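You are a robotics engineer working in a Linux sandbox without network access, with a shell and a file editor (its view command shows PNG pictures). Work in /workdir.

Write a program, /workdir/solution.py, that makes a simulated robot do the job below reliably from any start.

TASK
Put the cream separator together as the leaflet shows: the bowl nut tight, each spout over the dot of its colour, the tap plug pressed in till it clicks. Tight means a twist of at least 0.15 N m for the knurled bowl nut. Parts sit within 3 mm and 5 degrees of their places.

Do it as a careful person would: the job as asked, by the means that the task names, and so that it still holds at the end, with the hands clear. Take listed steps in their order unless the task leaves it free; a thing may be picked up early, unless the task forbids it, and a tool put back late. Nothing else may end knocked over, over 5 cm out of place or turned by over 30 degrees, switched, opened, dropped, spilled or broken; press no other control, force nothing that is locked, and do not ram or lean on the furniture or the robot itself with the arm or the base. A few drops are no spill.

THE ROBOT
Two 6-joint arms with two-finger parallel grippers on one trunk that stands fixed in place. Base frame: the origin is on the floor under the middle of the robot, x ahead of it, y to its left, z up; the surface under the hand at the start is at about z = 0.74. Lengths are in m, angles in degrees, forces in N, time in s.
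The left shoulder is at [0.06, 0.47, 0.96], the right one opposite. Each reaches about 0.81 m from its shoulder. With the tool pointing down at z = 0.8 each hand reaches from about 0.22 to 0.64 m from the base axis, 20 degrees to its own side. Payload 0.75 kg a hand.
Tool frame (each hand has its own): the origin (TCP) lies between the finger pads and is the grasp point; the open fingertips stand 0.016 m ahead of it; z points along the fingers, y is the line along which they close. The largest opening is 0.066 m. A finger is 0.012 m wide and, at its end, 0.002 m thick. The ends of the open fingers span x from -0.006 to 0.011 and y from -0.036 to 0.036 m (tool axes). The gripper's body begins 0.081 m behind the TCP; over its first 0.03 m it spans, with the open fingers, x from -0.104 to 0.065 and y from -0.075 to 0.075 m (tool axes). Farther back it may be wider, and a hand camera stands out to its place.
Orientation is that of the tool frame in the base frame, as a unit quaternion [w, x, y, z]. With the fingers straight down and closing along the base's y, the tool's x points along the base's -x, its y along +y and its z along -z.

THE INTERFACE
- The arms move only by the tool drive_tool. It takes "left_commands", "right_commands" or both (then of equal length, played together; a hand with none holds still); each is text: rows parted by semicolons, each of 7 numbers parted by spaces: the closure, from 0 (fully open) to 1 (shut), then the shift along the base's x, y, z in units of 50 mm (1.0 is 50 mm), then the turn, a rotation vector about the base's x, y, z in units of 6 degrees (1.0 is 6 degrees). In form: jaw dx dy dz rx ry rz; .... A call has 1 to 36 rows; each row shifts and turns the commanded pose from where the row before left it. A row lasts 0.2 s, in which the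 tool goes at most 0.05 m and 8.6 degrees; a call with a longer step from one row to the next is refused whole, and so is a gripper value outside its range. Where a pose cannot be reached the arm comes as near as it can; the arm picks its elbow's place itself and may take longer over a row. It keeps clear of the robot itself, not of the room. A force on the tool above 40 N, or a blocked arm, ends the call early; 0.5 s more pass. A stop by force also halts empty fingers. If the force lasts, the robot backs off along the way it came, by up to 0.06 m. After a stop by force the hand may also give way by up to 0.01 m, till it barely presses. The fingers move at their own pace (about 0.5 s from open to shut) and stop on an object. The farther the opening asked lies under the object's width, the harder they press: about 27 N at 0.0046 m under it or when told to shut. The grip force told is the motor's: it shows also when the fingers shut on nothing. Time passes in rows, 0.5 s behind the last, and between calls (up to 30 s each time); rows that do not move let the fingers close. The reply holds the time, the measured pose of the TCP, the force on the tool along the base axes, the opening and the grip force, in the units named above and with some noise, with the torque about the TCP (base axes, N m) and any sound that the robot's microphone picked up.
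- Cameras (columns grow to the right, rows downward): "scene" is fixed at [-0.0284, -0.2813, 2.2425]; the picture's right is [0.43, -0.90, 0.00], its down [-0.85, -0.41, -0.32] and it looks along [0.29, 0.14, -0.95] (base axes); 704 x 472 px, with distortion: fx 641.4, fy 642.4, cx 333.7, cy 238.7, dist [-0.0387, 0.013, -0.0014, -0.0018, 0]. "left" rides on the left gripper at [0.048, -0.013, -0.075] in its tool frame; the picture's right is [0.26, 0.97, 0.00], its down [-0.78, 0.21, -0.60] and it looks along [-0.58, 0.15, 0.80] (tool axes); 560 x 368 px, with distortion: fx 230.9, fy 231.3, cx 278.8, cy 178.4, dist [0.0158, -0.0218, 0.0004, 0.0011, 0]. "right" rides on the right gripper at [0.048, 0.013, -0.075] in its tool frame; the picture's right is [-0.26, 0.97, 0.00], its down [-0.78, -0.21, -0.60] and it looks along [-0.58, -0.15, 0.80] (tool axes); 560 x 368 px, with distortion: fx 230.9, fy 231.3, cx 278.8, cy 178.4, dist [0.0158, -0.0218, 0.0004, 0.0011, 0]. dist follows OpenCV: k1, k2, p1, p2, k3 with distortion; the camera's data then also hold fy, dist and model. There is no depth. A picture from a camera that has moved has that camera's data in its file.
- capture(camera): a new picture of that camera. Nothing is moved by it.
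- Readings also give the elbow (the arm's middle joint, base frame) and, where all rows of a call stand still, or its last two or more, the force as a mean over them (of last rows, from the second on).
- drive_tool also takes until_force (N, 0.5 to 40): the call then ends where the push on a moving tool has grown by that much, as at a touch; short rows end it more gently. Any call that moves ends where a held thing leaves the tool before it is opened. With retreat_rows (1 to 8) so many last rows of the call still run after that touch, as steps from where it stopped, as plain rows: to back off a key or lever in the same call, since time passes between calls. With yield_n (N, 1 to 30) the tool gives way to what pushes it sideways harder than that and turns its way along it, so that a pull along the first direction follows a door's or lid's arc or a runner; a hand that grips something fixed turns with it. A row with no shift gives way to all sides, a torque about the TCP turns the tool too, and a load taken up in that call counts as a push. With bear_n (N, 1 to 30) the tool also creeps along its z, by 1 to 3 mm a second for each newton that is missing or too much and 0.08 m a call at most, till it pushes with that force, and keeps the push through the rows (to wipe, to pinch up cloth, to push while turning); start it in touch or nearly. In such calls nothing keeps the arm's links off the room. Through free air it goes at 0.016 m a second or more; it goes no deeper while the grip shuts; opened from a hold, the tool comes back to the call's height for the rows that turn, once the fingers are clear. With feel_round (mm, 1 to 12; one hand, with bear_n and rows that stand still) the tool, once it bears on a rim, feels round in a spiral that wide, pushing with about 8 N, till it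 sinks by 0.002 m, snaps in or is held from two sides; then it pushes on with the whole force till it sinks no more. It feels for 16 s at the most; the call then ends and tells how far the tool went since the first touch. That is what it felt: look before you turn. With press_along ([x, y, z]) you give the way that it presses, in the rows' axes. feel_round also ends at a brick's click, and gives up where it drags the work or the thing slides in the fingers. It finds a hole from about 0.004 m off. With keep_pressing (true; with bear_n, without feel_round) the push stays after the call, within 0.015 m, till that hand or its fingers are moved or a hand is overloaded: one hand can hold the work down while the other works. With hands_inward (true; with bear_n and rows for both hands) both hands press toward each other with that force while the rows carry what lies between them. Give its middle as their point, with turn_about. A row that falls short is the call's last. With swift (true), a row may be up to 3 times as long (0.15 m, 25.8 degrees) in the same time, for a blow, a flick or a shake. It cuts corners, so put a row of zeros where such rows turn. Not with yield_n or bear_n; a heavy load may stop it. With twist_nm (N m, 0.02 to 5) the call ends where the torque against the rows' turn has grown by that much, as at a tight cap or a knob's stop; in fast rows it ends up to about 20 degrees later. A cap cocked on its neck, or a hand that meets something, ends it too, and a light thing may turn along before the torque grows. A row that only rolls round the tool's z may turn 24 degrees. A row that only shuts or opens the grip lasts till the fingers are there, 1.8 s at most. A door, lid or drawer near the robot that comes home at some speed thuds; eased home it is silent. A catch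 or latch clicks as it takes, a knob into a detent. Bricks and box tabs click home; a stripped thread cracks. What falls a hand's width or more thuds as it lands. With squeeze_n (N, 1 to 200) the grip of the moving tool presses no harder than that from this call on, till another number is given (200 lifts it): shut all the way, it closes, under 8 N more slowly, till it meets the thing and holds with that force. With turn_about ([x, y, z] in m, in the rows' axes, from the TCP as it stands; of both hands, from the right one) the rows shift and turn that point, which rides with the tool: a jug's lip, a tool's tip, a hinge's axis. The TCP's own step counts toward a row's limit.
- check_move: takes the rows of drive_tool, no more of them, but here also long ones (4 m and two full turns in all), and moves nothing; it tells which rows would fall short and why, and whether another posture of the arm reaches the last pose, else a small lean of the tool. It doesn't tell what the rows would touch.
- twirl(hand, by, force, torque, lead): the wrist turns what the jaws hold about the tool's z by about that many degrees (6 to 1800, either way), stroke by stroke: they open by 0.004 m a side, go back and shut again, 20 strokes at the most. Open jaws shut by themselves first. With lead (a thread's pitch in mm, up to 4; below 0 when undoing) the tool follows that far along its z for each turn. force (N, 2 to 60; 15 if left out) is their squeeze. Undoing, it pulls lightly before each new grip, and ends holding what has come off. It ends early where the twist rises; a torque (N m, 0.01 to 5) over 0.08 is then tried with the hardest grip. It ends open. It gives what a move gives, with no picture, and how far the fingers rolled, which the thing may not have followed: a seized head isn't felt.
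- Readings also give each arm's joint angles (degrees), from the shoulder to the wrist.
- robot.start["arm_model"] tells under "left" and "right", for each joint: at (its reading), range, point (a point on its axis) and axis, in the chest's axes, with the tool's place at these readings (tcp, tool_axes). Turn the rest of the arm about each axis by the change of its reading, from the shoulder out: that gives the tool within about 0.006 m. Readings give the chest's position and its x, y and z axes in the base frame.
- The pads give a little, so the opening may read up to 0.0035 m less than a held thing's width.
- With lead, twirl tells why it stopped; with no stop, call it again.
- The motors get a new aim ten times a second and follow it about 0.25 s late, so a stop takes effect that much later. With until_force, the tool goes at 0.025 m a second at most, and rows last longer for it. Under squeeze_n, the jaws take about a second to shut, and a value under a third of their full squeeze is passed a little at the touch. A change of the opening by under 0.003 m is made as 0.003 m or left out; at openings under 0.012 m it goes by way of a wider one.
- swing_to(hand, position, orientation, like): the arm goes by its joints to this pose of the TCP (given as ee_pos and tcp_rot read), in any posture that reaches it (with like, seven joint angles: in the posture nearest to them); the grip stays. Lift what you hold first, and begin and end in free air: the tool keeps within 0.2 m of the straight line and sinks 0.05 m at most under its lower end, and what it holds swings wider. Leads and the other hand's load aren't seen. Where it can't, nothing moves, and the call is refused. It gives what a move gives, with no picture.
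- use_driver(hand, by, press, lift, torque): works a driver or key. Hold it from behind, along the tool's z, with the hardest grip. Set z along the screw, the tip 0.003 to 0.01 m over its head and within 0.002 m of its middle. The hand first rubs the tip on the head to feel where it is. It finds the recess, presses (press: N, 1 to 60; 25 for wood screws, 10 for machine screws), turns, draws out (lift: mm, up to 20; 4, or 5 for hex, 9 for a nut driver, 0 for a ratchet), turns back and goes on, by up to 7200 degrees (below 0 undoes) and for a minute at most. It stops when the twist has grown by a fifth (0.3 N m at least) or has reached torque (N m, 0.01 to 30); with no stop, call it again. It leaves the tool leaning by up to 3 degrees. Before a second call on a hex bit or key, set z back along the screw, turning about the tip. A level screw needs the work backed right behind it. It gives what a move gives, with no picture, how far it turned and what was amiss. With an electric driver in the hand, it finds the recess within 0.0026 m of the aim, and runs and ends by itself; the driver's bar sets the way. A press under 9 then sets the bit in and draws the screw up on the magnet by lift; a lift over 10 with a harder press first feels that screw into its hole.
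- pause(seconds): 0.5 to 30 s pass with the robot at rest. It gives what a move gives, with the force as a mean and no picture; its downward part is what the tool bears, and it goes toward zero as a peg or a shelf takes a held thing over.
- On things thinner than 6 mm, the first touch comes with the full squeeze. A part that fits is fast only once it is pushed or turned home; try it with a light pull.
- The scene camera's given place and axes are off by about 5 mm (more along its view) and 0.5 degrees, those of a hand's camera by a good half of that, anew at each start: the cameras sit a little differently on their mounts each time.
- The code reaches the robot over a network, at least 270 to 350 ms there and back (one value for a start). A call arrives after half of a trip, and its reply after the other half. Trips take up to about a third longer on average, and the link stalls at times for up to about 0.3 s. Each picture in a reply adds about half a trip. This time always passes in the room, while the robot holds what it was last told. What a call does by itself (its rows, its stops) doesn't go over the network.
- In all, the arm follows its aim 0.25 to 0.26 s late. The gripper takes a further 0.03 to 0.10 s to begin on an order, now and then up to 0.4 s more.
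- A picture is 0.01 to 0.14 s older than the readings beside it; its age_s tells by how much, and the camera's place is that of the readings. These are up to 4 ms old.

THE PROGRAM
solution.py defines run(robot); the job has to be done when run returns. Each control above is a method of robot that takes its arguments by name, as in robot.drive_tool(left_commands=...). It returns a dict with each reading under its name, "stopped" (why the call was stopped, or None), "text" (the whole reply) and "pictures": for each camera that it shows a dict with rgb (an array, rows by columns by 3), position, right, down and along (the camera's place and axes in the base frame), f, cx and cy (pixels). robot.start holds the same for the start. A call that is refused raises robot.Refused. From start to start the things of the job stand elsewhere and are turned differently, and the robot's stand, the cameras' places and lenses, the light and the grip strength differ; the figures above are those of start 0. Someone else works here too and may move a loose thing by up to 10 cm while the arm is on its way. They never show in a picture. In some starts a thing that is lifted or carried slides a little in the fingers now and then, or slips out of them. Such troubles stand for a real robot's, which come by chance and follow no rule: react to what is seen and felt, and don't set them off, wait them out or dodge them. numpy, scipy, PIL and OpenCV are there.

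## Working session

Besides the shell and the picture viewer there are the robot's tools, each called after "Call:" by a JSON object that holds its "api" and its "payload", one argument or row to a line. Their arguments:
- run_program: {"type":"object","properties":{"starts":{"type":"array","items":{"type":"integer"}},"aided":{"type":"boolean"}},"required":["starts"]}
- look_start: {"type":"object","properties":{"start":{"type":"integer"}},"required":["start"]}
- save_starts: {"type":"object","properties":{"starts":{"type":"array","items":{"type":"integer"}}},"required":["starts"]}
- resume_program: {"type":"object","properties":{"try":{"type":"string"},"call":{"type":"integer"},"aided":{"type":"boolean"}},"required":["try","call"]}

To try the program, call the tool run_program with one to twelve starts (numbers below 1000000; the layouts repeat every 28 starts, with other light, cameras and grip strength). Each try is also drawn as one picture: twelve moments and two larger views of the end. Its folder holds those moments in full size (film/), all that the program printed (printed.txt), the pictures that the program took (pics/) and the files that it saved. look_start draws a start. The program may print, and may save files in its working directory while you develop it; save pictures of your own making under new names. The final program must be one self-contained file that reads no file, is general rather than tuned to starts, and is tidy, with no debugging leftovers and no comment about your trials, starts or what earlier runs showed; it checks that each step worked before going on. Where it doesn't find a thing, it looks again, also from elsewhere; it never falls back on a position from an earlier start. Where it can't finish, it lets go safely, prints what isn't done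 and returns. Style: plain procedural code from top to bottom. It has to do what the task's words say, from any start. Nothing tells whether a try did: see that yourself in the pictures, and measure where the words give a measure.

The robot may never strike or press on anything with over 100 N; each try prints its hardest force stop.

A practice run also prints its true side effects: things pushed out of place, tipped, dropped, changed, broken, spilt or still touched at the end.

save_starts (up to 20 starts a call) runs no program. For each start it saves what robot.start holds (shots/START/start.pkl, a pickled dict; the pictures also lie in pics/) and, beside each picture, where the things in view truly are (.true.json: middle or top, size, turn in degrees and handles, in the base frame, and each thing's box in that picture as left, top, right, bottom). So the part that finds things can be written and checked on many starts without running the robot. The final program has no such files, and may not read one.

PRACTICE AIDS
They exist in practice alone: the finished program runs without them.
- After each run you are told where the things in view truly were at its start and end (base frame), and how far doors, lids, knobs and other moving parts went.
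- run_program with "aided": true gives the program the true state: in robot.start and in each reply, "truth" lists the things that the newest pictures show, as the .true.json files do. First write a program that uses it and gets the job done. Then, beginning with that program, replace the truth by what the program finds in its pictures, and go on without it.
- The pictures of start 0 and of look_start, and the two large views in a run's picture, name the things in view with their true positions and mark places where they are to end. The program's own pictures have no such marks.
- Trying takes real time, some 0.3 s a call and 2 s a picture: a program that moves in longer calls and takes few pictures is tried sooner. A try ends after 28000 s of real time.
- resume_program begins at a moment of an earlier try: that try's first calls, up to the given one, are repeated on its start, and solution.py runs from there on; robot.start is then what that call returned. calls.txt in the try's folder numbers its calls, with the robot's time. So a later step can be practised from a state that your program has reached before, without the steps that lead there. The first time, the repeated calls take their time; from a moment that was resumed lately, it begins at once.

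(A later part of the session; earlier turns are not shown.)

Call:
{"api": "run_program", "payload": {
  "starts": [105,106,107,108,109,110,111,112,113,114,115,116],
  "aided": false
}}

```text
start 105: the program ran to its end; ended at 748 s after 329 calls; force stops 0; side effects: none; picture: runs/036_start105/film.png
truly, at the start (base frame, m): bowl base middle [0.569, 0.096, 0.783], turned 4.0 degrees; sealing ring middle [0.335, 0.406, 0.76], turned -90.0 degrees; cone disc middle [0.335, 0.316, 0.772], turned -90.0 degrees; cone disc middle [0.336, 0.226, 0.772], turned -90.0 degrees; cone disc middle [0.336, 0.136, 0.772], turned -90.0 degrees; cone disc middle [0.425, 0.406, 0.772], turned -90.0 degrees; cone disc middle [0.425, 0.316, 0.772], turned -90.0 degrees; cone disc middle [0.426, 0.226, 0.772], turned -90.0 degrees; brass top disc middle [0.426, 0.136, 0.777], turned -90.0 degrees; bowl hood middle [0.555, 0.201, 0.773], turned -12.0 degrees; skim milk spout middle [0.309, -0.233, 0.769], turned -105.0 degrees; cream spout middle [0.265, -0.44, 0.761], turned -86.0 degrees; float chamber middle [0.599, -0.223, 0.763], turned -112.0 degrees; milk float middle [0.578, 0.423, 0.753], turned -120.0 degrees; milk tank middle [0.503, -0.502, 0.78], turned -82.0 degrees; knurled bowl nut middle [0.562, 0.279, 0.746], turned -137.0 degrees
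truly, at the end (base frame, m): bowl base middle [0.405, -0.05, 0.871], turned -39.0 degrees; sealing ring middle [0.405, -0.05, 0.835], turned -32.0 degrees; cone disc middle [0.405, -0.051, 0.87], turned -60.0 degrees; cone disc middle [0.405, -0.05, 0.854], turned -166.0 degrees; cone disc middle [0.405, -0.05, 0.85], turned -92.0 degrees; cone disc middle [0.405, -0.051, 0.866], turned -91.0 degrees; cone disc middle [0.405, -0.05, 0.862], turned -77.0 degrees; cone disc middle [0.405, -0.05, 0.858], turned -167.0 degrees; brass top disc middle [0.425, 0.137, 0.78], turned -76.0 degrees; bowl hood middle [0.555, 0.201, 0.773], turned -12.0 degrees; skim milk spout middle [0.309, -0.233, 0.769], turned -105.0 degrees; cream spout middle [0.265, -0.44, 0.761], turned -86.0 degrees; float chamber middle [0.599, -0.223, 0.763], turned -112.0 degrees; milk float middle [0.578, 0.423, 0.753], turned -120.0 degrees; milk tank middle [0.503, -0.502, 0.78], turned -82.0 degrees; knurled bowl nut middle [0.562, 0.279, 0.746], turned -137.0 degrees
Trouble in trying to fit the ring: it does not sit right.
Trouble in trying to fit the ring: it does not sit right.
Trouble in trying to fit the ring: the grip missed it.
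Trouble in trying to fit the top disc: stopped in row 8 (left hand): the held thing left the tool; the commanded pose is now the measured one.
Trouble in trying to fit the top disc: the top disc is nowhere to be seen.
Trouble in trying to fit the top disc: no hand can bring it home.
Trouble in trying to fit the top disc: no hand can bring it home.
Trouble in trying to fit the top disc: no hand can bring it home.
Trouble in trying to fit the top disc: no hand can bring it home.
Trouble in trying to fit the top disc: no hand can bring it home.
Trouble in trying to fit the top disc: no hand can bring it home.
Stopped: no hand can bring it home. Not done: fit the top disc, fit the hood, fit the nut, tighten the nut, bring the plug within reach, fit the blue spout, set the spouts over their dots, fit the yellow spout, fit the chamber, fit the float, fit the tank, fit the plug, press in the plug, centre the cups and check the spouts.

start 106: the program ran to its end; ended at 1576 s after 658 calls; force stops 0; side effects: none; picture: runs/036_start106/film.png
truly, at the start (base frame, m): bowl base middle [0.491, 0.075, 0.783], turned -89.0 degrees; sealing ring middle [0.257, 0.31, 0.76], turned -85.0 degrees; cone disc middle [0.264, 0.221, 0.772], turned -85.0 degrees; cone disc middle [0.271, 0.131, 0.772], turned -85.0 degrees; cone disc middle [0.278, 0.041, 0.772], turned -85.0 degrees; cone disc middle [0.347, 0.318, 0.772], turned -85.0 degrees; cone disc middle [0.354, 0.228, 0.772], turned -85.0 degrees; cone disc middle [0.361, 0.138, 0.772], turned -85.0 degrees; brass top disc middle [0.368, 0.048, 0.777], turned -85.0 degrees; bowl hood middle [0.563, 0.196, 0.773], turned -146.0 degrees; skim milk spout middle [0.346, -0.266, 0.769], turned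 -16.0 degrees; cream spout middle [0.265, -0.466, 0.761], turned -78.0 degrees; float chamber middle [0.593, -0.309, 0.763], turned -85.0 degrees; milk float middle [0.382, 0.442, 0.753], turned 97.0 degrees; milk tank middle [0.51, -0.525, 0.78], turned 42.0 degrees; knurled bowl nut middle [0.48, 0.316, 0.746], turned 110.0 degrees
truly, at the end (base frame, m): skim milk spout middle [0.386, -0.074, 0.858], turned 126.0 degrees; cream spout middle [0.387, -0.127, 0.9], turned -125.0 degrees; float chamber middle [0.405, -0.101, 0.936], turned -47.0 degrees; milk tank middle [0.406, -0.102, 0.991], turned 40.0 degrees; tap plug middle [0.406, -0.102, 1.004], turned -144.0 degrees; draining board middle [0.312, 0.18, 0.763], turned -85.0 degrees; separator crank middle [0.53, -0.162, 0.792], turned to 0.0 degrees (shut 0.0, open 360.0)
truly, parts that move: separator crank turns from 0 (shut) to 360 (open) degrees: 0 at the start, 0 to 0 on the way, 0 at the end
Trouble in trying to fit the hood: a part is no longer where it was.
Trouble in trying to fit the blue spout: a part is no longer where it was.

start 107: the program ran to its end; ended at 1435 s after 624 calls; force stops 0; side effects: none; picture: runs/036_start107/film.png
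truly, at the start (base frame, m): bowl base middle [0.596, 0.058, 0.783], turned 10.0 degrees; sealing ring middle [0.359, 0.338, 0.76], turned -92.0 degrees; cone disc middle [0.355, 0.248, 0.772], turned -92.0 degrees; cone disc middle [0.352, 0.158, 0.772], turned -92.0 degrees; cone disc middle [0.348, 0.068, 0.772], turned -92.0 degrees; cone disc middle [0.449, 0.334, 0.772], turned -92.0 degrees; cone disc middle [0.445, 0.244, 0.772], turned -92.0 degrees; cone disc middle [0.441, 0.154, 0.772], turned -92.0 degrees; brass top disc middle [0.438, 0.064, 0.777], turned -92.0 degrees; bowl hood middle [0.549, 0.18, 0.773], turned -82.0 degrees; skim milk spout middle [0.431, -0.268, 0.769], turned -15.0 degrees; cream spout middle [0.416, -0.448, 0.761], turned -98.0 degrees; float chamber middle [0.679, -0.273, 0.763], turned 60.0 degrees; milk float middle [0.586, 0.405, 0.753], turned 27.0 degrees; milk tank middle [0.624, -0.488, 0.78], turned -28.0 degrees; knurled bowl nut middle [0.574, 0.276, 0.746], turned 41.0 degrees
truly, at the end (base frame, m): skim milk spout middle [0.487, -0.075, 0.858], turned 126.0 degrees; cream spout middle [0.488, -0.127, 0.9], turned -124.0 degrees; float chamber middle [0.505, -0.1, 0.936], turned 81.0 degrees; milk tank middle [0.505, -0.101, 0.991], turned 9.0 degrees; tap plug middle [0.505, -0.101, 1.004], turned -37.0 degrees; draining board middle [0.397, 0.2, 0.763], turned -92.0 degrees

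start 108: the program ran to its end; ended at 1605 s after 673 calls; force stops 0; side effects: none; picture: runs/036_start108/film.png
truly, at the start (base frame, m): bowl base middle [0.507, -0.008, 0.783], turned -121.0 degrees; sealing ring middle [0.26, 0.273, 0.76], turned -91.0 degrees; cone disc middle [0.259, 0.183, 0.772], turned -91.0 degrees; cone disc middle [0.257, 0.093, 0.772], turned -91.0 degrees; cone disc middle [0.255, 0.003, 0.772], turned -91.0 degrees; cone disc middle [0.35, 0.271, 0.772], turned -91.0 degrees; cone disc middle [0.348, 0.181, 0.772], turned -91.0 degrees; cone disc middle [0.347, 0.091, 0.772], turned -91.0 degrees; brass top disc middle [0.345, 0.001, 0.777], turned -91.0 degrees; bowl hood middle [0.443, 0.099, 0.773], turned -92.0 degrees; skim milk spout middle [0.281, -0.318, 0.769], turned -15.0 degrees; cream spout middle [0.286, -0.534, 0.761], turned -107.0 degrees; float chamber middle [0.58, -0.284, 0.763], turned -65.0 degrees; milk float middle [0.531, 0.194, 0.753], turned -82.0 degrees; milk tank middle [0.499, -0.57, 0.78], turned -36.0 degrees; knurled bowl nut middle [0.457, 0.227, 0.746], turned -112.0 degrees
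truly, at the end (base frame, m): skim milk spout middle [0.337, -0.124, 0.858], turned 125.0 degrees; cream spout middle [0.338, -0.176, 0.9], turned -125.0 degrees; float chamber middle [0.356, -0.15, 0.936], turned -26.0 degrees; milk tank middle [0.356, -0.151, 0.991], turned -40.0 degrees; tap plug middle [0.356, -0.151, 1.004], turned 175.0 degrees; separator crank middle [0.48, -0.212, 0.792], turned to 0.0 degrees (shut 0.0, open 360.0); draining board middle [0.303, 0.137, 0.763], turned -91.0 degrees; tap stand middle [0.21, -0.15, 0.75], turned -90.0 degrees
truly, parts that move: separator crank turns from 0 (shut) to 360 (open) degrees: 0 at the start, 0 to 0 on the way, 0 at the end

start 109: the program ran to its end; ended at 1502 s after 645 calls; force stops 0; side effects: none; picture: runs/036_start109/film.png
truly, at the start (base frame, m): bowl base middle [0.493, 0.042, 0.783], turned -89.0 degrees; sealing ring middle [0.259, 0.331, 0.76], turned -81.0 degrees; cone disc middle [0.274, 0.243, 0.772], turned -81.0 degrees; cone disc middle [0.289, 0.154, 0.772], turned -81.0 degrees; cone disc middle [0.303, 0.065, 0.772], turned -81.0 degrees; cone disc middle [0.348, 0.346, 0.772], turned -81.0 degrees; cone disc middle [0.363, 0.257, 0.772], turned -81.0 degrees; cone disc middle [0.378, 0.168, 0.772], turned -81.0 degrees; brass top disc middle [0.392, 0.08, 0.777], turned -81.0 degrees; bowl hood middle [0.497, 0.152, 0.773], turned 177.0 degrees; skim milk spout middle [0.281, -0.268, 0.769], turned -15.0 degrees; cream spout middle [0.278, -0.461, 0.761], turned -72.0 degrees; float chamber middle [0.611, -0.213, 0.763], turned -82.0 degrees; milk float middle [0.504, 0.358, 0.753], turned 57.0 degrees; milk tank middle [0.472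, -0.48, 0.78], turned -170.0 degrees; knurled bowl nut middle [0.484, 0.248, 0.746], turned -82.0 degrees
truly, at the end (base frame, m): skim milk spout middle [0.336, -0.074, 0.858], turned 126.0 degrees; cream spout middle [0.336, -0.126, 0.9], turned -125.0 degrees; float chamber middle [0.355, -0.099, 0.936], turned -57.0 degrees; milk tank middle [0.355, -0.1, 0.991], turned -176.0 degrees; tap plug middle [0.355, -0.1, 1.004], turned -118.0 degrees; draining board middle [0.328, 0.205, 0.763], turned -81.0 degrees; separator crank middle [0.482, -0.162, 0.792], turned to -3.0 degrees (shut 0.0, open 360.0); leaflet middle [0.671, 0.237, 0.873], turned -87.0 degrees; dairy jug middle [0.724, -0.599, 0.825], turned -65.0 degrees
truly, parts that move: separator crank turns from 0 (shut) to 360 (open) degrees: -3 at the start, -3 to -3 on the way, -3 at the end

start 110: the program ran to its end; ended at 979 s after 389 calls; force stops 0; side effects: none; picture: runs/036_start110/film.png
truly, at the start (base frame, m): bowl base middle [0.59, 0.101, 0.783], turned 91.0 degrees; sealing ring middle [0.309, 0.37, 0.76], turned -91.0 degrees; cone disc middle [0.308, 0.28, 0.772], turned -91.0 degrees; cone disc middle [0.306, 0.19, 0.772], turned -91.0 degrees; cone disc middle [0.305, 0.1, 0.772], turned -91.0 degrees; cone disc middle [0.399, 0.369, 0.772], turned -91.0 degrees; cone disc middle [0.398, 0.279, 0.772], turned -91.0 degrees; cone disc middle [0.396, 0.189, 0.772], turned -91.0 degrees; brass top disc middle [0.395, 0.099, 0.777], turned -91.0 degrees; bowl hood middle [0.606, 0.244, 0.773], turned -91.0 degrees; skim milk spout middle [0.376, -0.188, 0.769], turned 107.0 degrees; cream spout middle [0.385, -0.444, 0.761], turned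 -71.0 degrees; float chamber middle [0.549, -0.263, 0.763], turned -28.0 degrees; milk float middle [0.541, 0.362, 0.753], turned 128.0 degrees; milk tank middle [0.575, -0.463, 0.78], turned 5.0 degrees; knurled bowl nut middle [0.531, 0.227, 0.746], turned -141.0 degrees
truly, at the end (base frame, m): bowl base middle [0.455, -0.05, 0.871], turned 91.0 degrees; sealing ring middle [0.455, -0.051, 0.835], turned 58.0 degrees; cone disc middle [0.455, -0.051, 0.85], turned -46.0 degrees; cone disc middle [0.306, 0.198, 0.775], turned -95.0 degrees; cone disc middle [0.306, 0.1, 0.772], turned -91.0 degrees; cone disc middle [0.455, -0.051, 0.854], turned -71.0 degrees; cone disc middle [0.455, -0.05, 0.858], turned -60.0 degrees; cone disc middle [0.455, -0.05, 0.862], turned -60.0 degrees; brass top disc middle [0.396, 0.099, 0.777], turned -91.0 degrees; bowl hood middle [0.606, 0.244, 0.773], turned -91.0 degrees; skim milk spout middle [0.376, -0.188, 0.769], turned 107.0 degrees; cream spout middle [0.385, -0.444, 0.761], turned -71.0 degrees; float chamber middle [0.549, -0.263, 0.763], turned -28.0 degrees; milk float middle [0.541, 0.362, 0.753], turned 128.0 degrees; milk tank middle [0.575, -0.463, 0.78], turned 5.0 degrees; knurled bowl nut middle [0.531, 0.227, 0.746], turned -141.0 degrees
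truly, parts that move: separator crank turns from 0 (shut) to 360 (open) degrees: 0 at the start, 0 to 0 on the way, 0 at the end
Trouble in trying to fit the ring: it does not sit right.
Trouble in trying to fit the disc 5: stopped in row 10 (left hand): the held thing left the tool; the commanded pose is now the measured one.
Trouble in trying to fit the disc 5: the disc 5 is nowhere to be seen.
Trouble in trying to fit the disc 5: the disc 5 is nowhere to be seen.
Trouble in trying to fit the disc 5: the disc 5 is nowhere to be seen.
Trouble in trying to fit the disc 5: the disc 5 is nowhere to be seen.
Trouble in trying to fit the disc 5: the disc 5 is nowhere to be seen.
Trouble in trying to fit the disc 5: the disc 5 is nowhere to be seen.
Trouble in trying to fit the disc 5: the disc 5 is nowhere to be seen.
Stopped: the disc 5 is nowhere to be seen. Not done: fit the disc 5, fit the disc 6, fit the top disc, fit the hood, fit the nut, tighten the nut, bring the plug within reach, fit the blue spout, set the spouts over their dots, fit the yellow spout, fit the chamber, fit the float, fit the tank, fit the plug, press in the plug, centre the cups and check the spouts.

start 111: the program ran to its end; ended at 652 s after 284 calls; force stops 4, the hardest at 40 N; side effects: none; picture: runs/036_start111/film.png
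truly, at the start (base frame, m): bowl base middle [0.472, 0.028, 0.783], turned -88.0 degrees; sealing ring middle [0.227, 0.258, 0.76], turned -87.0 degrees; cone disc middle [0.233, 0.168, 0.772], turned -87.0 degrees; cone disc middle [0.238, 0.079, 0.772], turned -87.0 degrees; cone disc middle [0.244, -0.011, 0.772], turned -87.0 degrees; cone disc middle [0.317, 0.264, 0.772], turned -87.0 degrees; cone disc middle [0.323, 0.174, 0.772], turned -87.0 degrees; cone disc middle [0.328, 0.084, 0.772], turned -87.0 degrees; brass top disc middle [0.333, -0.006, 0.777], turned -87.0 degrees; bowl hood middle [0.446, 0.165, 0.773], turned 74.0 degrees; skim milk spout middle [0.362, -0.288, 0.769], turned -167.0 degrees; cream spout middle [0.262, -0.496, 0.761], turned 74.0 degrees; float chamber middle [0.548, -0.336, 0.763], turned -133.0 degrees; milk float middle [0.445, 0.358, 0.753], turned 75.0 degrees; milk tank middle [0.527, -0.538, 0.78], turned -108.0 degrees; knurled bowl nut middle [0.497, 0.259, 0.746], turned -17.0 degrees
truly, at the end (base frame, m): bowl base middle [0.405, -0.15, 0.871], turned -87.0 degrees; sealing ring middle [0.405, -0.15, 0.835], turned -6.0 degrees; cone disc middle [0.369, -0.122, 0.85], turned 94.0 degrees; cone disc middle [0.405, -0.15, 0.85], turned 110.0 degrees; cone disc middle [0.403, -0.149, 0.87], turned 106.0 degrees; cone disc middle [0.317, 0.264, 0.772], turned -87.0 degrees; cone disc middle [0.404, -0.15, 0.854], turned -113.0 degrees; cone disc middle [0.328, 0.084, 0.772], turned -87.0 degrees; brass top disc middle [0.333, -0.006, 0.777], turned -87.0 degrees; bowl hood middle [0.446, 0.165, 0.773], turned 74.0 degrees; skim milk spout middle [0.362, -0.288, 0.769], turned -167.0 degrees; cream spout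 middle [0.262, -0.496, 0.761], turned 74.0 degrees; float chamber middle [0.548, -0.336, 0.763], turned -133.0 degrees; milk tank middle [0.527, -0.538, 0.78], turned -108.0 degrees; knurled bowl nut middle [0.497, 0.259, 0.746], turned -17.0 degrees; tap plug middle [0.273, -0.097, 0.75], turned -146.0 degrees
Trouble in trying to fit the disc 4: stopped in row 8 (left hand): the held thing left the tool; the commanded pose is now the measured one.
Trouble in trying to fit the disc 4: stopped in row 3 (left hand): the force on the tool passed its limit at 40 N (the readings are from after the stop); the commanded pose is now the measured one.
Trouble in trying to fit the disc 4: stopped in row 3 (left hand): the force on the tool passed its limit at 40 N (the readings are from after the stop); the commanded pose is now the measured one.
Trouble in trying to fit the disc 4: stopped in row 4 (left hand): the force on the tool passed its limit at 40 N (the readings are from after the stop); the commanded pose is now the measured one.
Trouble in trying to fit the disc 4: stopped in row 5 (left hand): the force on the tool passed its limit at 40 N (the readings are from after the stop); the commanded pose is now the measured one.
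Trouble in trying to fit the disc 4: the grip missed it.
Trouble in trying to fit the disc 4: a part is no longer where it was.
Trouble in trying to fit the disc 4: it does not sit right.
Stopped: it does not sit right. Not done: fit the disc 4, fit the disc 5, fit the disc 6, fit the top disc, fit the hood, fit the nut, tighten the nut, bring the plug within reach, fit the blue spout, set the spouts over their dots, fit the yellow spout, fit the chamber, fit the float, fit the tank, fit the plug, press in the plug, centre the cups and check the spouts.

start 112: the program ran to its end; ended at 1708 s after 733 calls; force stops 0; side effects: none; picture: runs/036_start112/film.png
truly, at the start (base frame, m): bowl base middle [0.517, 0.075, 0.783], turned -105.0 degrees; sealing ring middle [0.278, 0.307, 0.76], turned -91.0 degrees; cone disc middle [0.275, 0.217, 0.772], turned -91.0 degrees; cone disc middle [0.273, 0.127, 0.772], turned -91.0 degrees; cone disc middle [0.271, 0.037, 0.772], turned -91.0 degrees; cone disc middle [0.368, 0.305, 0.772], turned -91.0 degrees; cone disc middle [0.365, 0.215, 0.772], turned -91.0 degrees; cone disc middle [0.363, 0.125, 0.772], turned -91.0 degrees; brass top disc middle [0.361, 0.035, 0.777], turned -91.0 degrees; bowl hood middle [0.523, 0.25, 0.773], turned -43.0 degrees; skim milk spout middle [0.311, -0.238, 0.769], turned 91.0 degrees; cream spout middle [0.275, -0.442, 0.761], turned -58.0 degrees; float chamber middle [0.469, -0.316, 0.763], turned -115.0 degrees; milk float middle [0.295, 0.411, 0.753], turned 21.0 degrees; milk tank middle [0.479, -0.491, 0.78], turned -174.0 degrees; knurled bowl nut middle [0.579, 0.353, 0.746], turned 136.0 degrees
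truly, at the end (base frame, m): skim milk spout middle [0.387, -0.073, 0.858], turned 124.0 degrees; cream spout middle [0.388, -0.127, 0.9], turned -125.0 degrees; float chamber middle [0.406, -0.101, 0.936], turned -23.0 degrees; milk tank middle [0.405, -0.101, 0.991], turned -63.0 degrees; tap plug middle [0.405, -0.101, 1.004], turned -125.0 degrees; draining board middle [0.318, 0.173, 0.763], turned -91.0 degrees; separator crank middle [0.53, -0.162, 0.792], turned to 0.0 degrees (shut 0.0, open 360.0)
truly, parts that move: separator crank turns from 0 (shut) to 360 (open) degrees: 0 at the start, 0 to 0 on the way, 0 at the end
Trouble in trying to fit the ring: it does not sit right.
Trouble in trying to fit the ring: it does not sit right.
Trouble in trying to fit the tank: a part is no longer where it was.

start 113: the program ran to its end; ended at 1500 s after 662 calls; force stops 0; side effects: none; picture: runs/036_start113/film.png
truly, at the start (base frame, m): bowl base middle [0.53, 0.053, 0.783], turned 146.0 degrees; sealing ring middle [0.256, 0.296, 0.76], turned -84.0 degrees; cone disc middle [0.265, 0.206, 0.772], turned -84.0 degrees; cone disc middle [0.274, 0.117, 0.772], turned -84.0 degrees; cone disc middle [0.284, 0.027, 0.772], turned -84.0 degrees; cone disc middle [0.345, 0.305, 0.772], turned -84.0 degrees; cone disc middle [0.354, 0.216, 0.772], turned -84.0 degrees; cone disc middle [0.364, 0.126, 0.772], turned -84.0 degrees; brass top disc middle [0.373, 0.037, 0.777], turned -84.0 degrees; bowl hood middle [0.48, 0.248, 0.773], turned 88.0 degrees; skim milk spout middle [0.396, -0.235, 0.769], turned 70.0 degrees; cream spout middle [0.253, -0.447, 0.761], turned -93.0 degrees; float chamber middle [0.602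, -0.242, 0.763], turned -67.0 degrees; milk float middle [0.559, 0.395, 0.753], turned 74.0 degrees; milk tank middle [0.589, -0.454, 0.78], turned -92.0 degrees; knurled bowl nut middle [0.583, 0.31, 0.746], turned 8.0 degrees
truly, at the end (base frame, m): skim milk spout middle [0.386, -0.075, 0.858], turned 127.0 degrees; cream spout middle [0.386, -0.125, 0.9], turned -128.0 degrees; float chamber middle [0.406, -0.1, 0.936], turned -31.0 degrees; milk tank middle [0.407, -0.101, 0.991], turned -62.0 degrees; tap plug middle [0.407, -0.101, 1.004], turned -163.0 degrees; draining board middle [0.314, 0.166, 0.763], turned -84.0 degrees; separator crank middle [0.53, -0.162, 0.792], turned to 0.0 degrees (shut 0.0, open 360.0)
truly, parts that move: separator crank turns from 0 (shut) to 360 (open) degrees: 0 at the start, 0 to 0 on the way, 0 at the end
Trouble in trying to fit the base: a part is no longer where it was.

start 114: the program ran to its end; ended at 1411 s after 639 calls; force stops 0; side effects: none; picture: runs/036_start114/film.png
truly, at the start (base frame, m): bowl base middle [0.6, 0.119, 0.783], turned -73.0 degrees; sealing ring middle [0.286, 0.348, 0.76], turned -83.0 degrees; cone disc middle [0.298, 0.259, 0.772], turned -83.0 degrees; cone disc middle [0.309, 0.17, 0.772], turned -83.0 degrees; cone disc middle [0.32, 0.08, 0.772], turned -83.0 degrees; cone disc middle [0.376, 0.359, 0.772], turned -83.0 degrees; cone disc middle [0.387, 0.27, 0.772], turned -83.0 degrees; cone disc middle [0.398, 0.181, 0.772], turned -83.0 degrees; brass top disc middle [0.41, 0.092, 0.777], turned -83.0 degrees; bowl hood middle [0.553, 0.427, 0.773], turned -7.0 degrees; skim milk spout middle [0.353, -0.213, 0.769], turned -18.0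 degrees; cream spout middle [0.289, -0.394, 0.761], turned -91.0 degrees; float chamber middle [0.692, -0.189, 0.763], turned 146.0 degrees; milk float middle [0.407, 0.471, 0.753], turned -121.0 degrees; milk tank middle [0.557, -0.503, 0.78], turned 143.0 degrees; knurled bowl nut middle [0.582, 0.221, 0.746], turned 167.0 degrees
truly, at the end (base frame, m): skim milk spout middle [0.437, -0.024, 0.858], turned 124.0 degrees; cream spout middle [0.436, -0.077, 0.9], turned -125.0 degrees; float chamber middle [0.456, -0.05, 0.936], turned 168.0 degrees; milk tank middle [0.455, -0.05, 0.991], turned -107.0 degrees; tap plug middle [0.455, -0.05, 1.004], turned -141.0 degrees; draining board middle [0.349, 0.219, 0.763], turned -83.0 degrees
Trouble in trying to fit the base: a part is no longer where it was.
Trouble in trying to fit the yellow spout: stopped in row 9 (right hand): the held thing left the tool; the commanded pose is now the measured one.

start 115: the program ran to its end; ended at 1486 s after 657 calls; force stops 0; side effects: none; picture: runs/036_start115/film.png
truly, at the start (base frame, m): bowl base middle [0.504, 0.04, 0.783], turned 14.0 degrees; sealing ring middle [0.304, 0.325, 0.76], turned -92.0 degrees; cone disc middle [0.301, 0.235, 0.772], turned -92.0 degrees; cone disc middle [0.297, 0.146, 0.772], turned -92.0 degrees; cone disc middle [0.294, 0.056, 0.772], turned -92.0 degrees; cone disc middle [0.394, 0.322, 0.772], turned -92.0 degrees; cone disc middle [0.391, 0.232, 0.772], turned -92.0 degrees; cone disc middle [0.387, 0.142, 0.772], turned -92.0 degrees; brass top disc middle [0.384, 0.052, 0.777], turned -92.0 degrees; bowl hood middle [0.516, 0.172, 0.773], turned -8.0 degrees; skim milk spout middle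 [0.331, -0.268, 0.769], turned -15.0 degrees; cream spout middle [0.273, -0.475, 0.761], turned -113.0 degrees; float chamber middle [0.576, -0.302, 0.763], turned -47.0 degrees; milk float middle [0.519, 0.269, 0.753], turned 5.0 degrees; milk tank middle [0.513, -0.475, 0.78], turned 2.0 degrees; knurled bowl nut middle [0.469, 0.368, 0.746], turned 89.0 degrees
truly, at the end (base frame, m): skim milk spout middle [0.387, -0.074, 0.858], turned 124.0 degrees; cream spout middle [0.386, -0.127, 0.9], turned -126.0 degrees; float chamber middle [0.405, -0.101, 0.936], turned -26.0 degrees; milk tank middle [0.405, -0.101, 0.991], turned 113.0 degrees; tap plug middle [0.405, -0.101, 1.004], turned -130.0 degrees; draining board middle [0.343, 0.187, 0.763], turned -92.0 degrees; separator crank middle [0.53, -0.162, 0.792], turned to 0.0 degrees (shut 0.0, open 360.0); leaflet middle [0.715, 0.272, 0.873], turned -89.0 degrees
truly, parts that move: separator crank turns from 0 (shut) to 360 (open) degrees: 0 at the start, 0 to 0 on the way, 0 at the end
Trouble in trying to fit the blue spout: a part is no longer where it was.

start 116: the program ran to its end; ended at 1448 s after 627 calls; force stops 0; side effects: none; picture: runs/036_start116/film.png
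truly, at the start (base frame, m): bowl base middle [0.563, 0.347, 0.783], turned -167.0 degrees; sealing ring middle [0.291, 0.332, 0.76], turned -93.0 degrees; cone disc middle [0.286, 0.242, 0.772], turned -93.0 degrees; cone disc middle [0.282, 0.152, 0.772], turned -93.0 degrees; cone disc middle [0.277, 0.062, 0.772], turned -93.0 degrees; cone disc middle [0.38, 0.327, 0.772], turned -93.0 degrees; cone disc middle [0.376, 0.237, 0.772], turned -93.0 degrees; cone disc middle [0.372, 0.148, 0.772], turned -93.0 degrees; brass top disc middle [0.367, 0.058, 0.777], turned -93.0 degrees; bowl hood middle [0.532, 0.089, 0.773], turned -64.0 degrees; skim milk spout middle [0.331, -0.268, 0.769], turned -15.0 degrees; cream spout middle [0.315, -0.462, 0.761], turned -110.0 degrees; float chamber middle [0.511, -0.319, 0.763], turned -70.0 degrees; milk float middle [0.536, 0.248, 0.753], turned -83.0 degrees; milk tank middle [0.521, -0.553, 0.78], turned 145.0 degrees; knurled bowl nut middle [0.563, 0.173, 0.746], turned 99.0 degrees
truly, at the end (base frame, m): skim milk spout middle [0.386, -0.074, 0.858], turned 125.0 degrees; cream spout middle [0.386, -0.125, 0.9], turned -127.0 degrees; float chamber middle [0.406, -0.1, 0.936], turned 26.0 degrees; milk tank middle [0.406, -0.1, 0.991], turned -105.0 degrees; tap plug middle [0.406, -0.1, 1.004], turned 154.0 degrees; draining board middle [0.328, 0.195, 0.763], turned -93.0 degrees; separator crank middle [0.53, -0.162, 0.792], turned to 0.0 degrees (shut 0.0, open 360.0)
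truly, parts that move: separator crank turns from 0 (shut) to 360 (open) degrees: 0 at the start, 0 to 0 on the way, 0 at the end
```

```bash
cd /workdir
for s in 105 110 111; do ls runs/036_start$s runs/036_start$s/film | tr '\n' ' '; ls runs/036_start$s/pics | wc -l; ls runs/036_start$s/pics | tail -3; done; cat runs/036_start105/pics/$(ls runs/036_start105/pics | tail -2 | grep json); cat dev/mont.py; cat src/c_shapes.py
```

```text
runs/036_start105: calls.txt film film.png pics printed.txt solution.py  runs/036_start105/film: 00_0s.png 01_26s.png 02_81s.png 03_110s.png 04_153s.png 05_192s.png 06_245s.png 07_316s.png 08_400s.png 09_496s.png 10_620s.png 11_748s.png 254
355_left.png
357_left.json
357_left.png
runs/036_start110: calls.txt film film.png pics printed.txt solution.py  runs/036_start110/film: 00_0s.png 01_26s.png 02_95s.png 03_129s.png 04_170s.png 05_223s.png 06_316s.png 07_393s.png 08_499s.png 09_617s.png 10_856s.png 11_979s.png 324
431_left.png
433_right.json
433_right.png
runs/036_start111: calls.txt film film.png pics printed.txt solution.py  runs/036_start111/film: 00_0s.png 01_26s.png 02_82s.png 03_111s.png 04_152s.png 05_189s.png 06_223s.png 07_280s.png 08_351s.png 09_438s.png 10_544s.png 11_652s.png 210
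320_left.png
321_right.json
321_right.png
{"position": [0.2038, 0.0956, 1.0856], "right": [-0.0643, 0.9966, 0.0518], "down": [0.726, 0.0112, 0.6876], "along": [0.6848, 0.0818, -0.7242], "f": 230.9, "cx": 278.8, "cy": 178.4, "fy": 231.3, "dist": [0.0158, -0.0218, 0.0004, 0.0011, 0], "model": "radial", "age_s": 0.118}import sys, cv2, numpy as np
def mont(files, cols, out, scale=1.0, labels=None):
    ims=[cv2.imread(f) if isinstance(f,str) else f for f in files]
    ims=[cv2.resize(i,None,fx=scale,fy=scale,interpolation=cv2.INTER_CUBIC if scale>1 else cv2.INTER_AREA) for i in ims]
    h=max(i.shape[0] for i in ims); w=max(i.shape[1] for i in ims)
    rows=(len(ims)+cols-1)//cols
    M=np.zeros((rows*h,cols*w,3),np.uint8)
    for k,i in enumerate(ims):
        y,x=k//cols*h,k%cols*w
        M[y:y+i.shape[0],x:x+i.shape[1]]=i
        if labels: cv2.putText(M,str(labels[k]),(x+4,y+16),0,0.5,(0,255,0),1)
    cv2.imwrite(out,M)
if __name__=='__main__':
    out=sys.argv[1]; cols=int(sys.argv[2]); sc=float(sys.argv[3]); fs=sys.argv[4:]
    mont(fs,cols,out,sc,[f.replace('/pics','').replace('.png','')[-28:] for f in fs])
# ---------------------------------------------------------------- the parts

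def body(outline, place=None, rounded=False):
    """A solid of revolution: (radius, height) corners in mm, up the outside and down the inside."""
    return {'outline': np.reshape(outline, (-1, 2)) * MM, 'place': frame() if place is None else place, 'rounded': rounded}


def box(place, x, y, z):
    """A box by its ranges in mm along the axes of a place."""
    ranges = np.array([x, y, z]) * MM
    return invert(place @ frame(ranges.mean(1))), (ranges[:, 1] - ranges[:, 0]) / 2


def cup(height, inside):
    """A cup that stands with its foot lip in the chamfered rim of the one below."""
    return body([45, 0, 45, 7.8, 52, 7.8, 52, height, 47.3, height, 45.8, height - 1.5] + inside)


def pipe(height):
    return body([7, 56, 7, 117.5, 4.8, 117.5], frame(height * MM * UP, about_y(100.4 * DEG)))


DOTS = {'blue spout': np.array([-44, 62.5, 7.4]) * MM, 'yellow spout': np.array([-44, -62.5, 7.4]) * MM}
SHAPES = {
    'stand': [body([50.3, 7, 35.2, 20.3, 35.2, 61.3, 52, 75, 52, 96.8, 47.3, 96.8, 45.8, 95.3, 45.8, 75.7,
                    12.1, 75.7, 12.1, 88, 5, 88, 5, 111, 0, 111])],
    'base': [body([35.2, 0, 35.2, 4.8, 28.1, 4.8, 28.1, 8.8, 13, 8.8, 13, 30.2, 8, 30.2, 8, 73, 4.6, 74.6, 4.6, 87, 0, 87])],
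    'ring': [body([29.8, 0, 35, 0, 35, 4.8, 29.8, 4.8, 29.8, 0])],
    'disc': [body([29.7, 0, 29.7, 2.6, 13, 24.6, 8.45, 24.6])],
    'top disc': [body([29.7, 0, 29.7, 2.6, 11.7, 24, 11.7, 34.7, 8.4, 34.7])],
    'hood': [body([35.1, 0, 35.1, 28, 16, 54.1, 16, 66, 8.2, 66])],
    'nut': [body([14.55, 0, 14.55, 13, 5, 13])],
    'blue spout': [cup(58, [45.8, 39, 42, 39, 42, 45, 38.9, 45, 38.9, 36, 45.8, 36, 45.8, 8, 42.5, 8, 42.5, 0, 45, 0]),
                   pipe(55.6)],
    'yellow spout': [cup(42, [45.8, 15, 25, 15, 25, 21, 21.8, 21, 21.8, 12, 42.5, 12, 42.5, 0, 45, 0]), pipe(31.6)],
    'chamber': [cup(46, [45.8, 11, 30, 11, 30, 17, 27.8, 17, 27.8, 11, 3.5, 11])],
    'float': [body([25, 0, 25, 10, 23, 12, 7, 12, 7, 24, 5, 26, 0, 26], rounded=True)],
    'tank': [body([45, 0, 45, 8, 52, 8, 80, 50, 80, 80, 76.3, 80, 76.3, 50.2, 47.9, 11.1, 10, 11.1, 10, 26, 5.8, 26])],
    'holder': [body([24, 0, 24, 4.6, 12, 4.6, 12, 20, 4.4, 20])],
    'plug': [body([0, 0, 4.4, 0, 4.4, 14, 7.6, 14, 7.6, 18.2, 5.05, 18.2, 5.05, 63.7, 11.7, 63.7, 11.7, 82, 0, 82])],
}

# The stand's plate, and what rises from it: column, bridge, crank and handle. Ranges in mm from the spindle.
PLATE = (-72, 170), (-77, 77), (0, 7)
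FITTINGS = [((90, 154), (-23, 23), (0, 126)), ((30, 90), (-20, 20), (0, 56)),
            ((113, 131), (-47, -23), (35, 112)), ((111, 133), (-100, -46), (33, 55))]

# The outline of a finger as its camera sees it, and two hulls round it: x, distance from the pad, z.
FINGER_EDGE = np.array([[-19.16, 5.12, -35.02], [-1.15, 0.15, 15.09], [8.54, 0.63, 16.58], [16.7, 19.3, -24.86]]) * MM
FINGERTIP = FINGER_EDGE[2] * [1, 0, 1]
FINGER_HULLS = [np.array([[-1.2, 0.1, 15.1], [8.5, 0.6, 16.6], [-30, 8.1, -65], [20.8, 28.6, -45.6], [-30, 33, -65]]) * MM,
                np.array([[16, 23, -36], [23, 32, -39], [35, 5, -59], [32, 18, -78], [-19, 31, -70], [-30, 8.1, -65]]) * MM]
```

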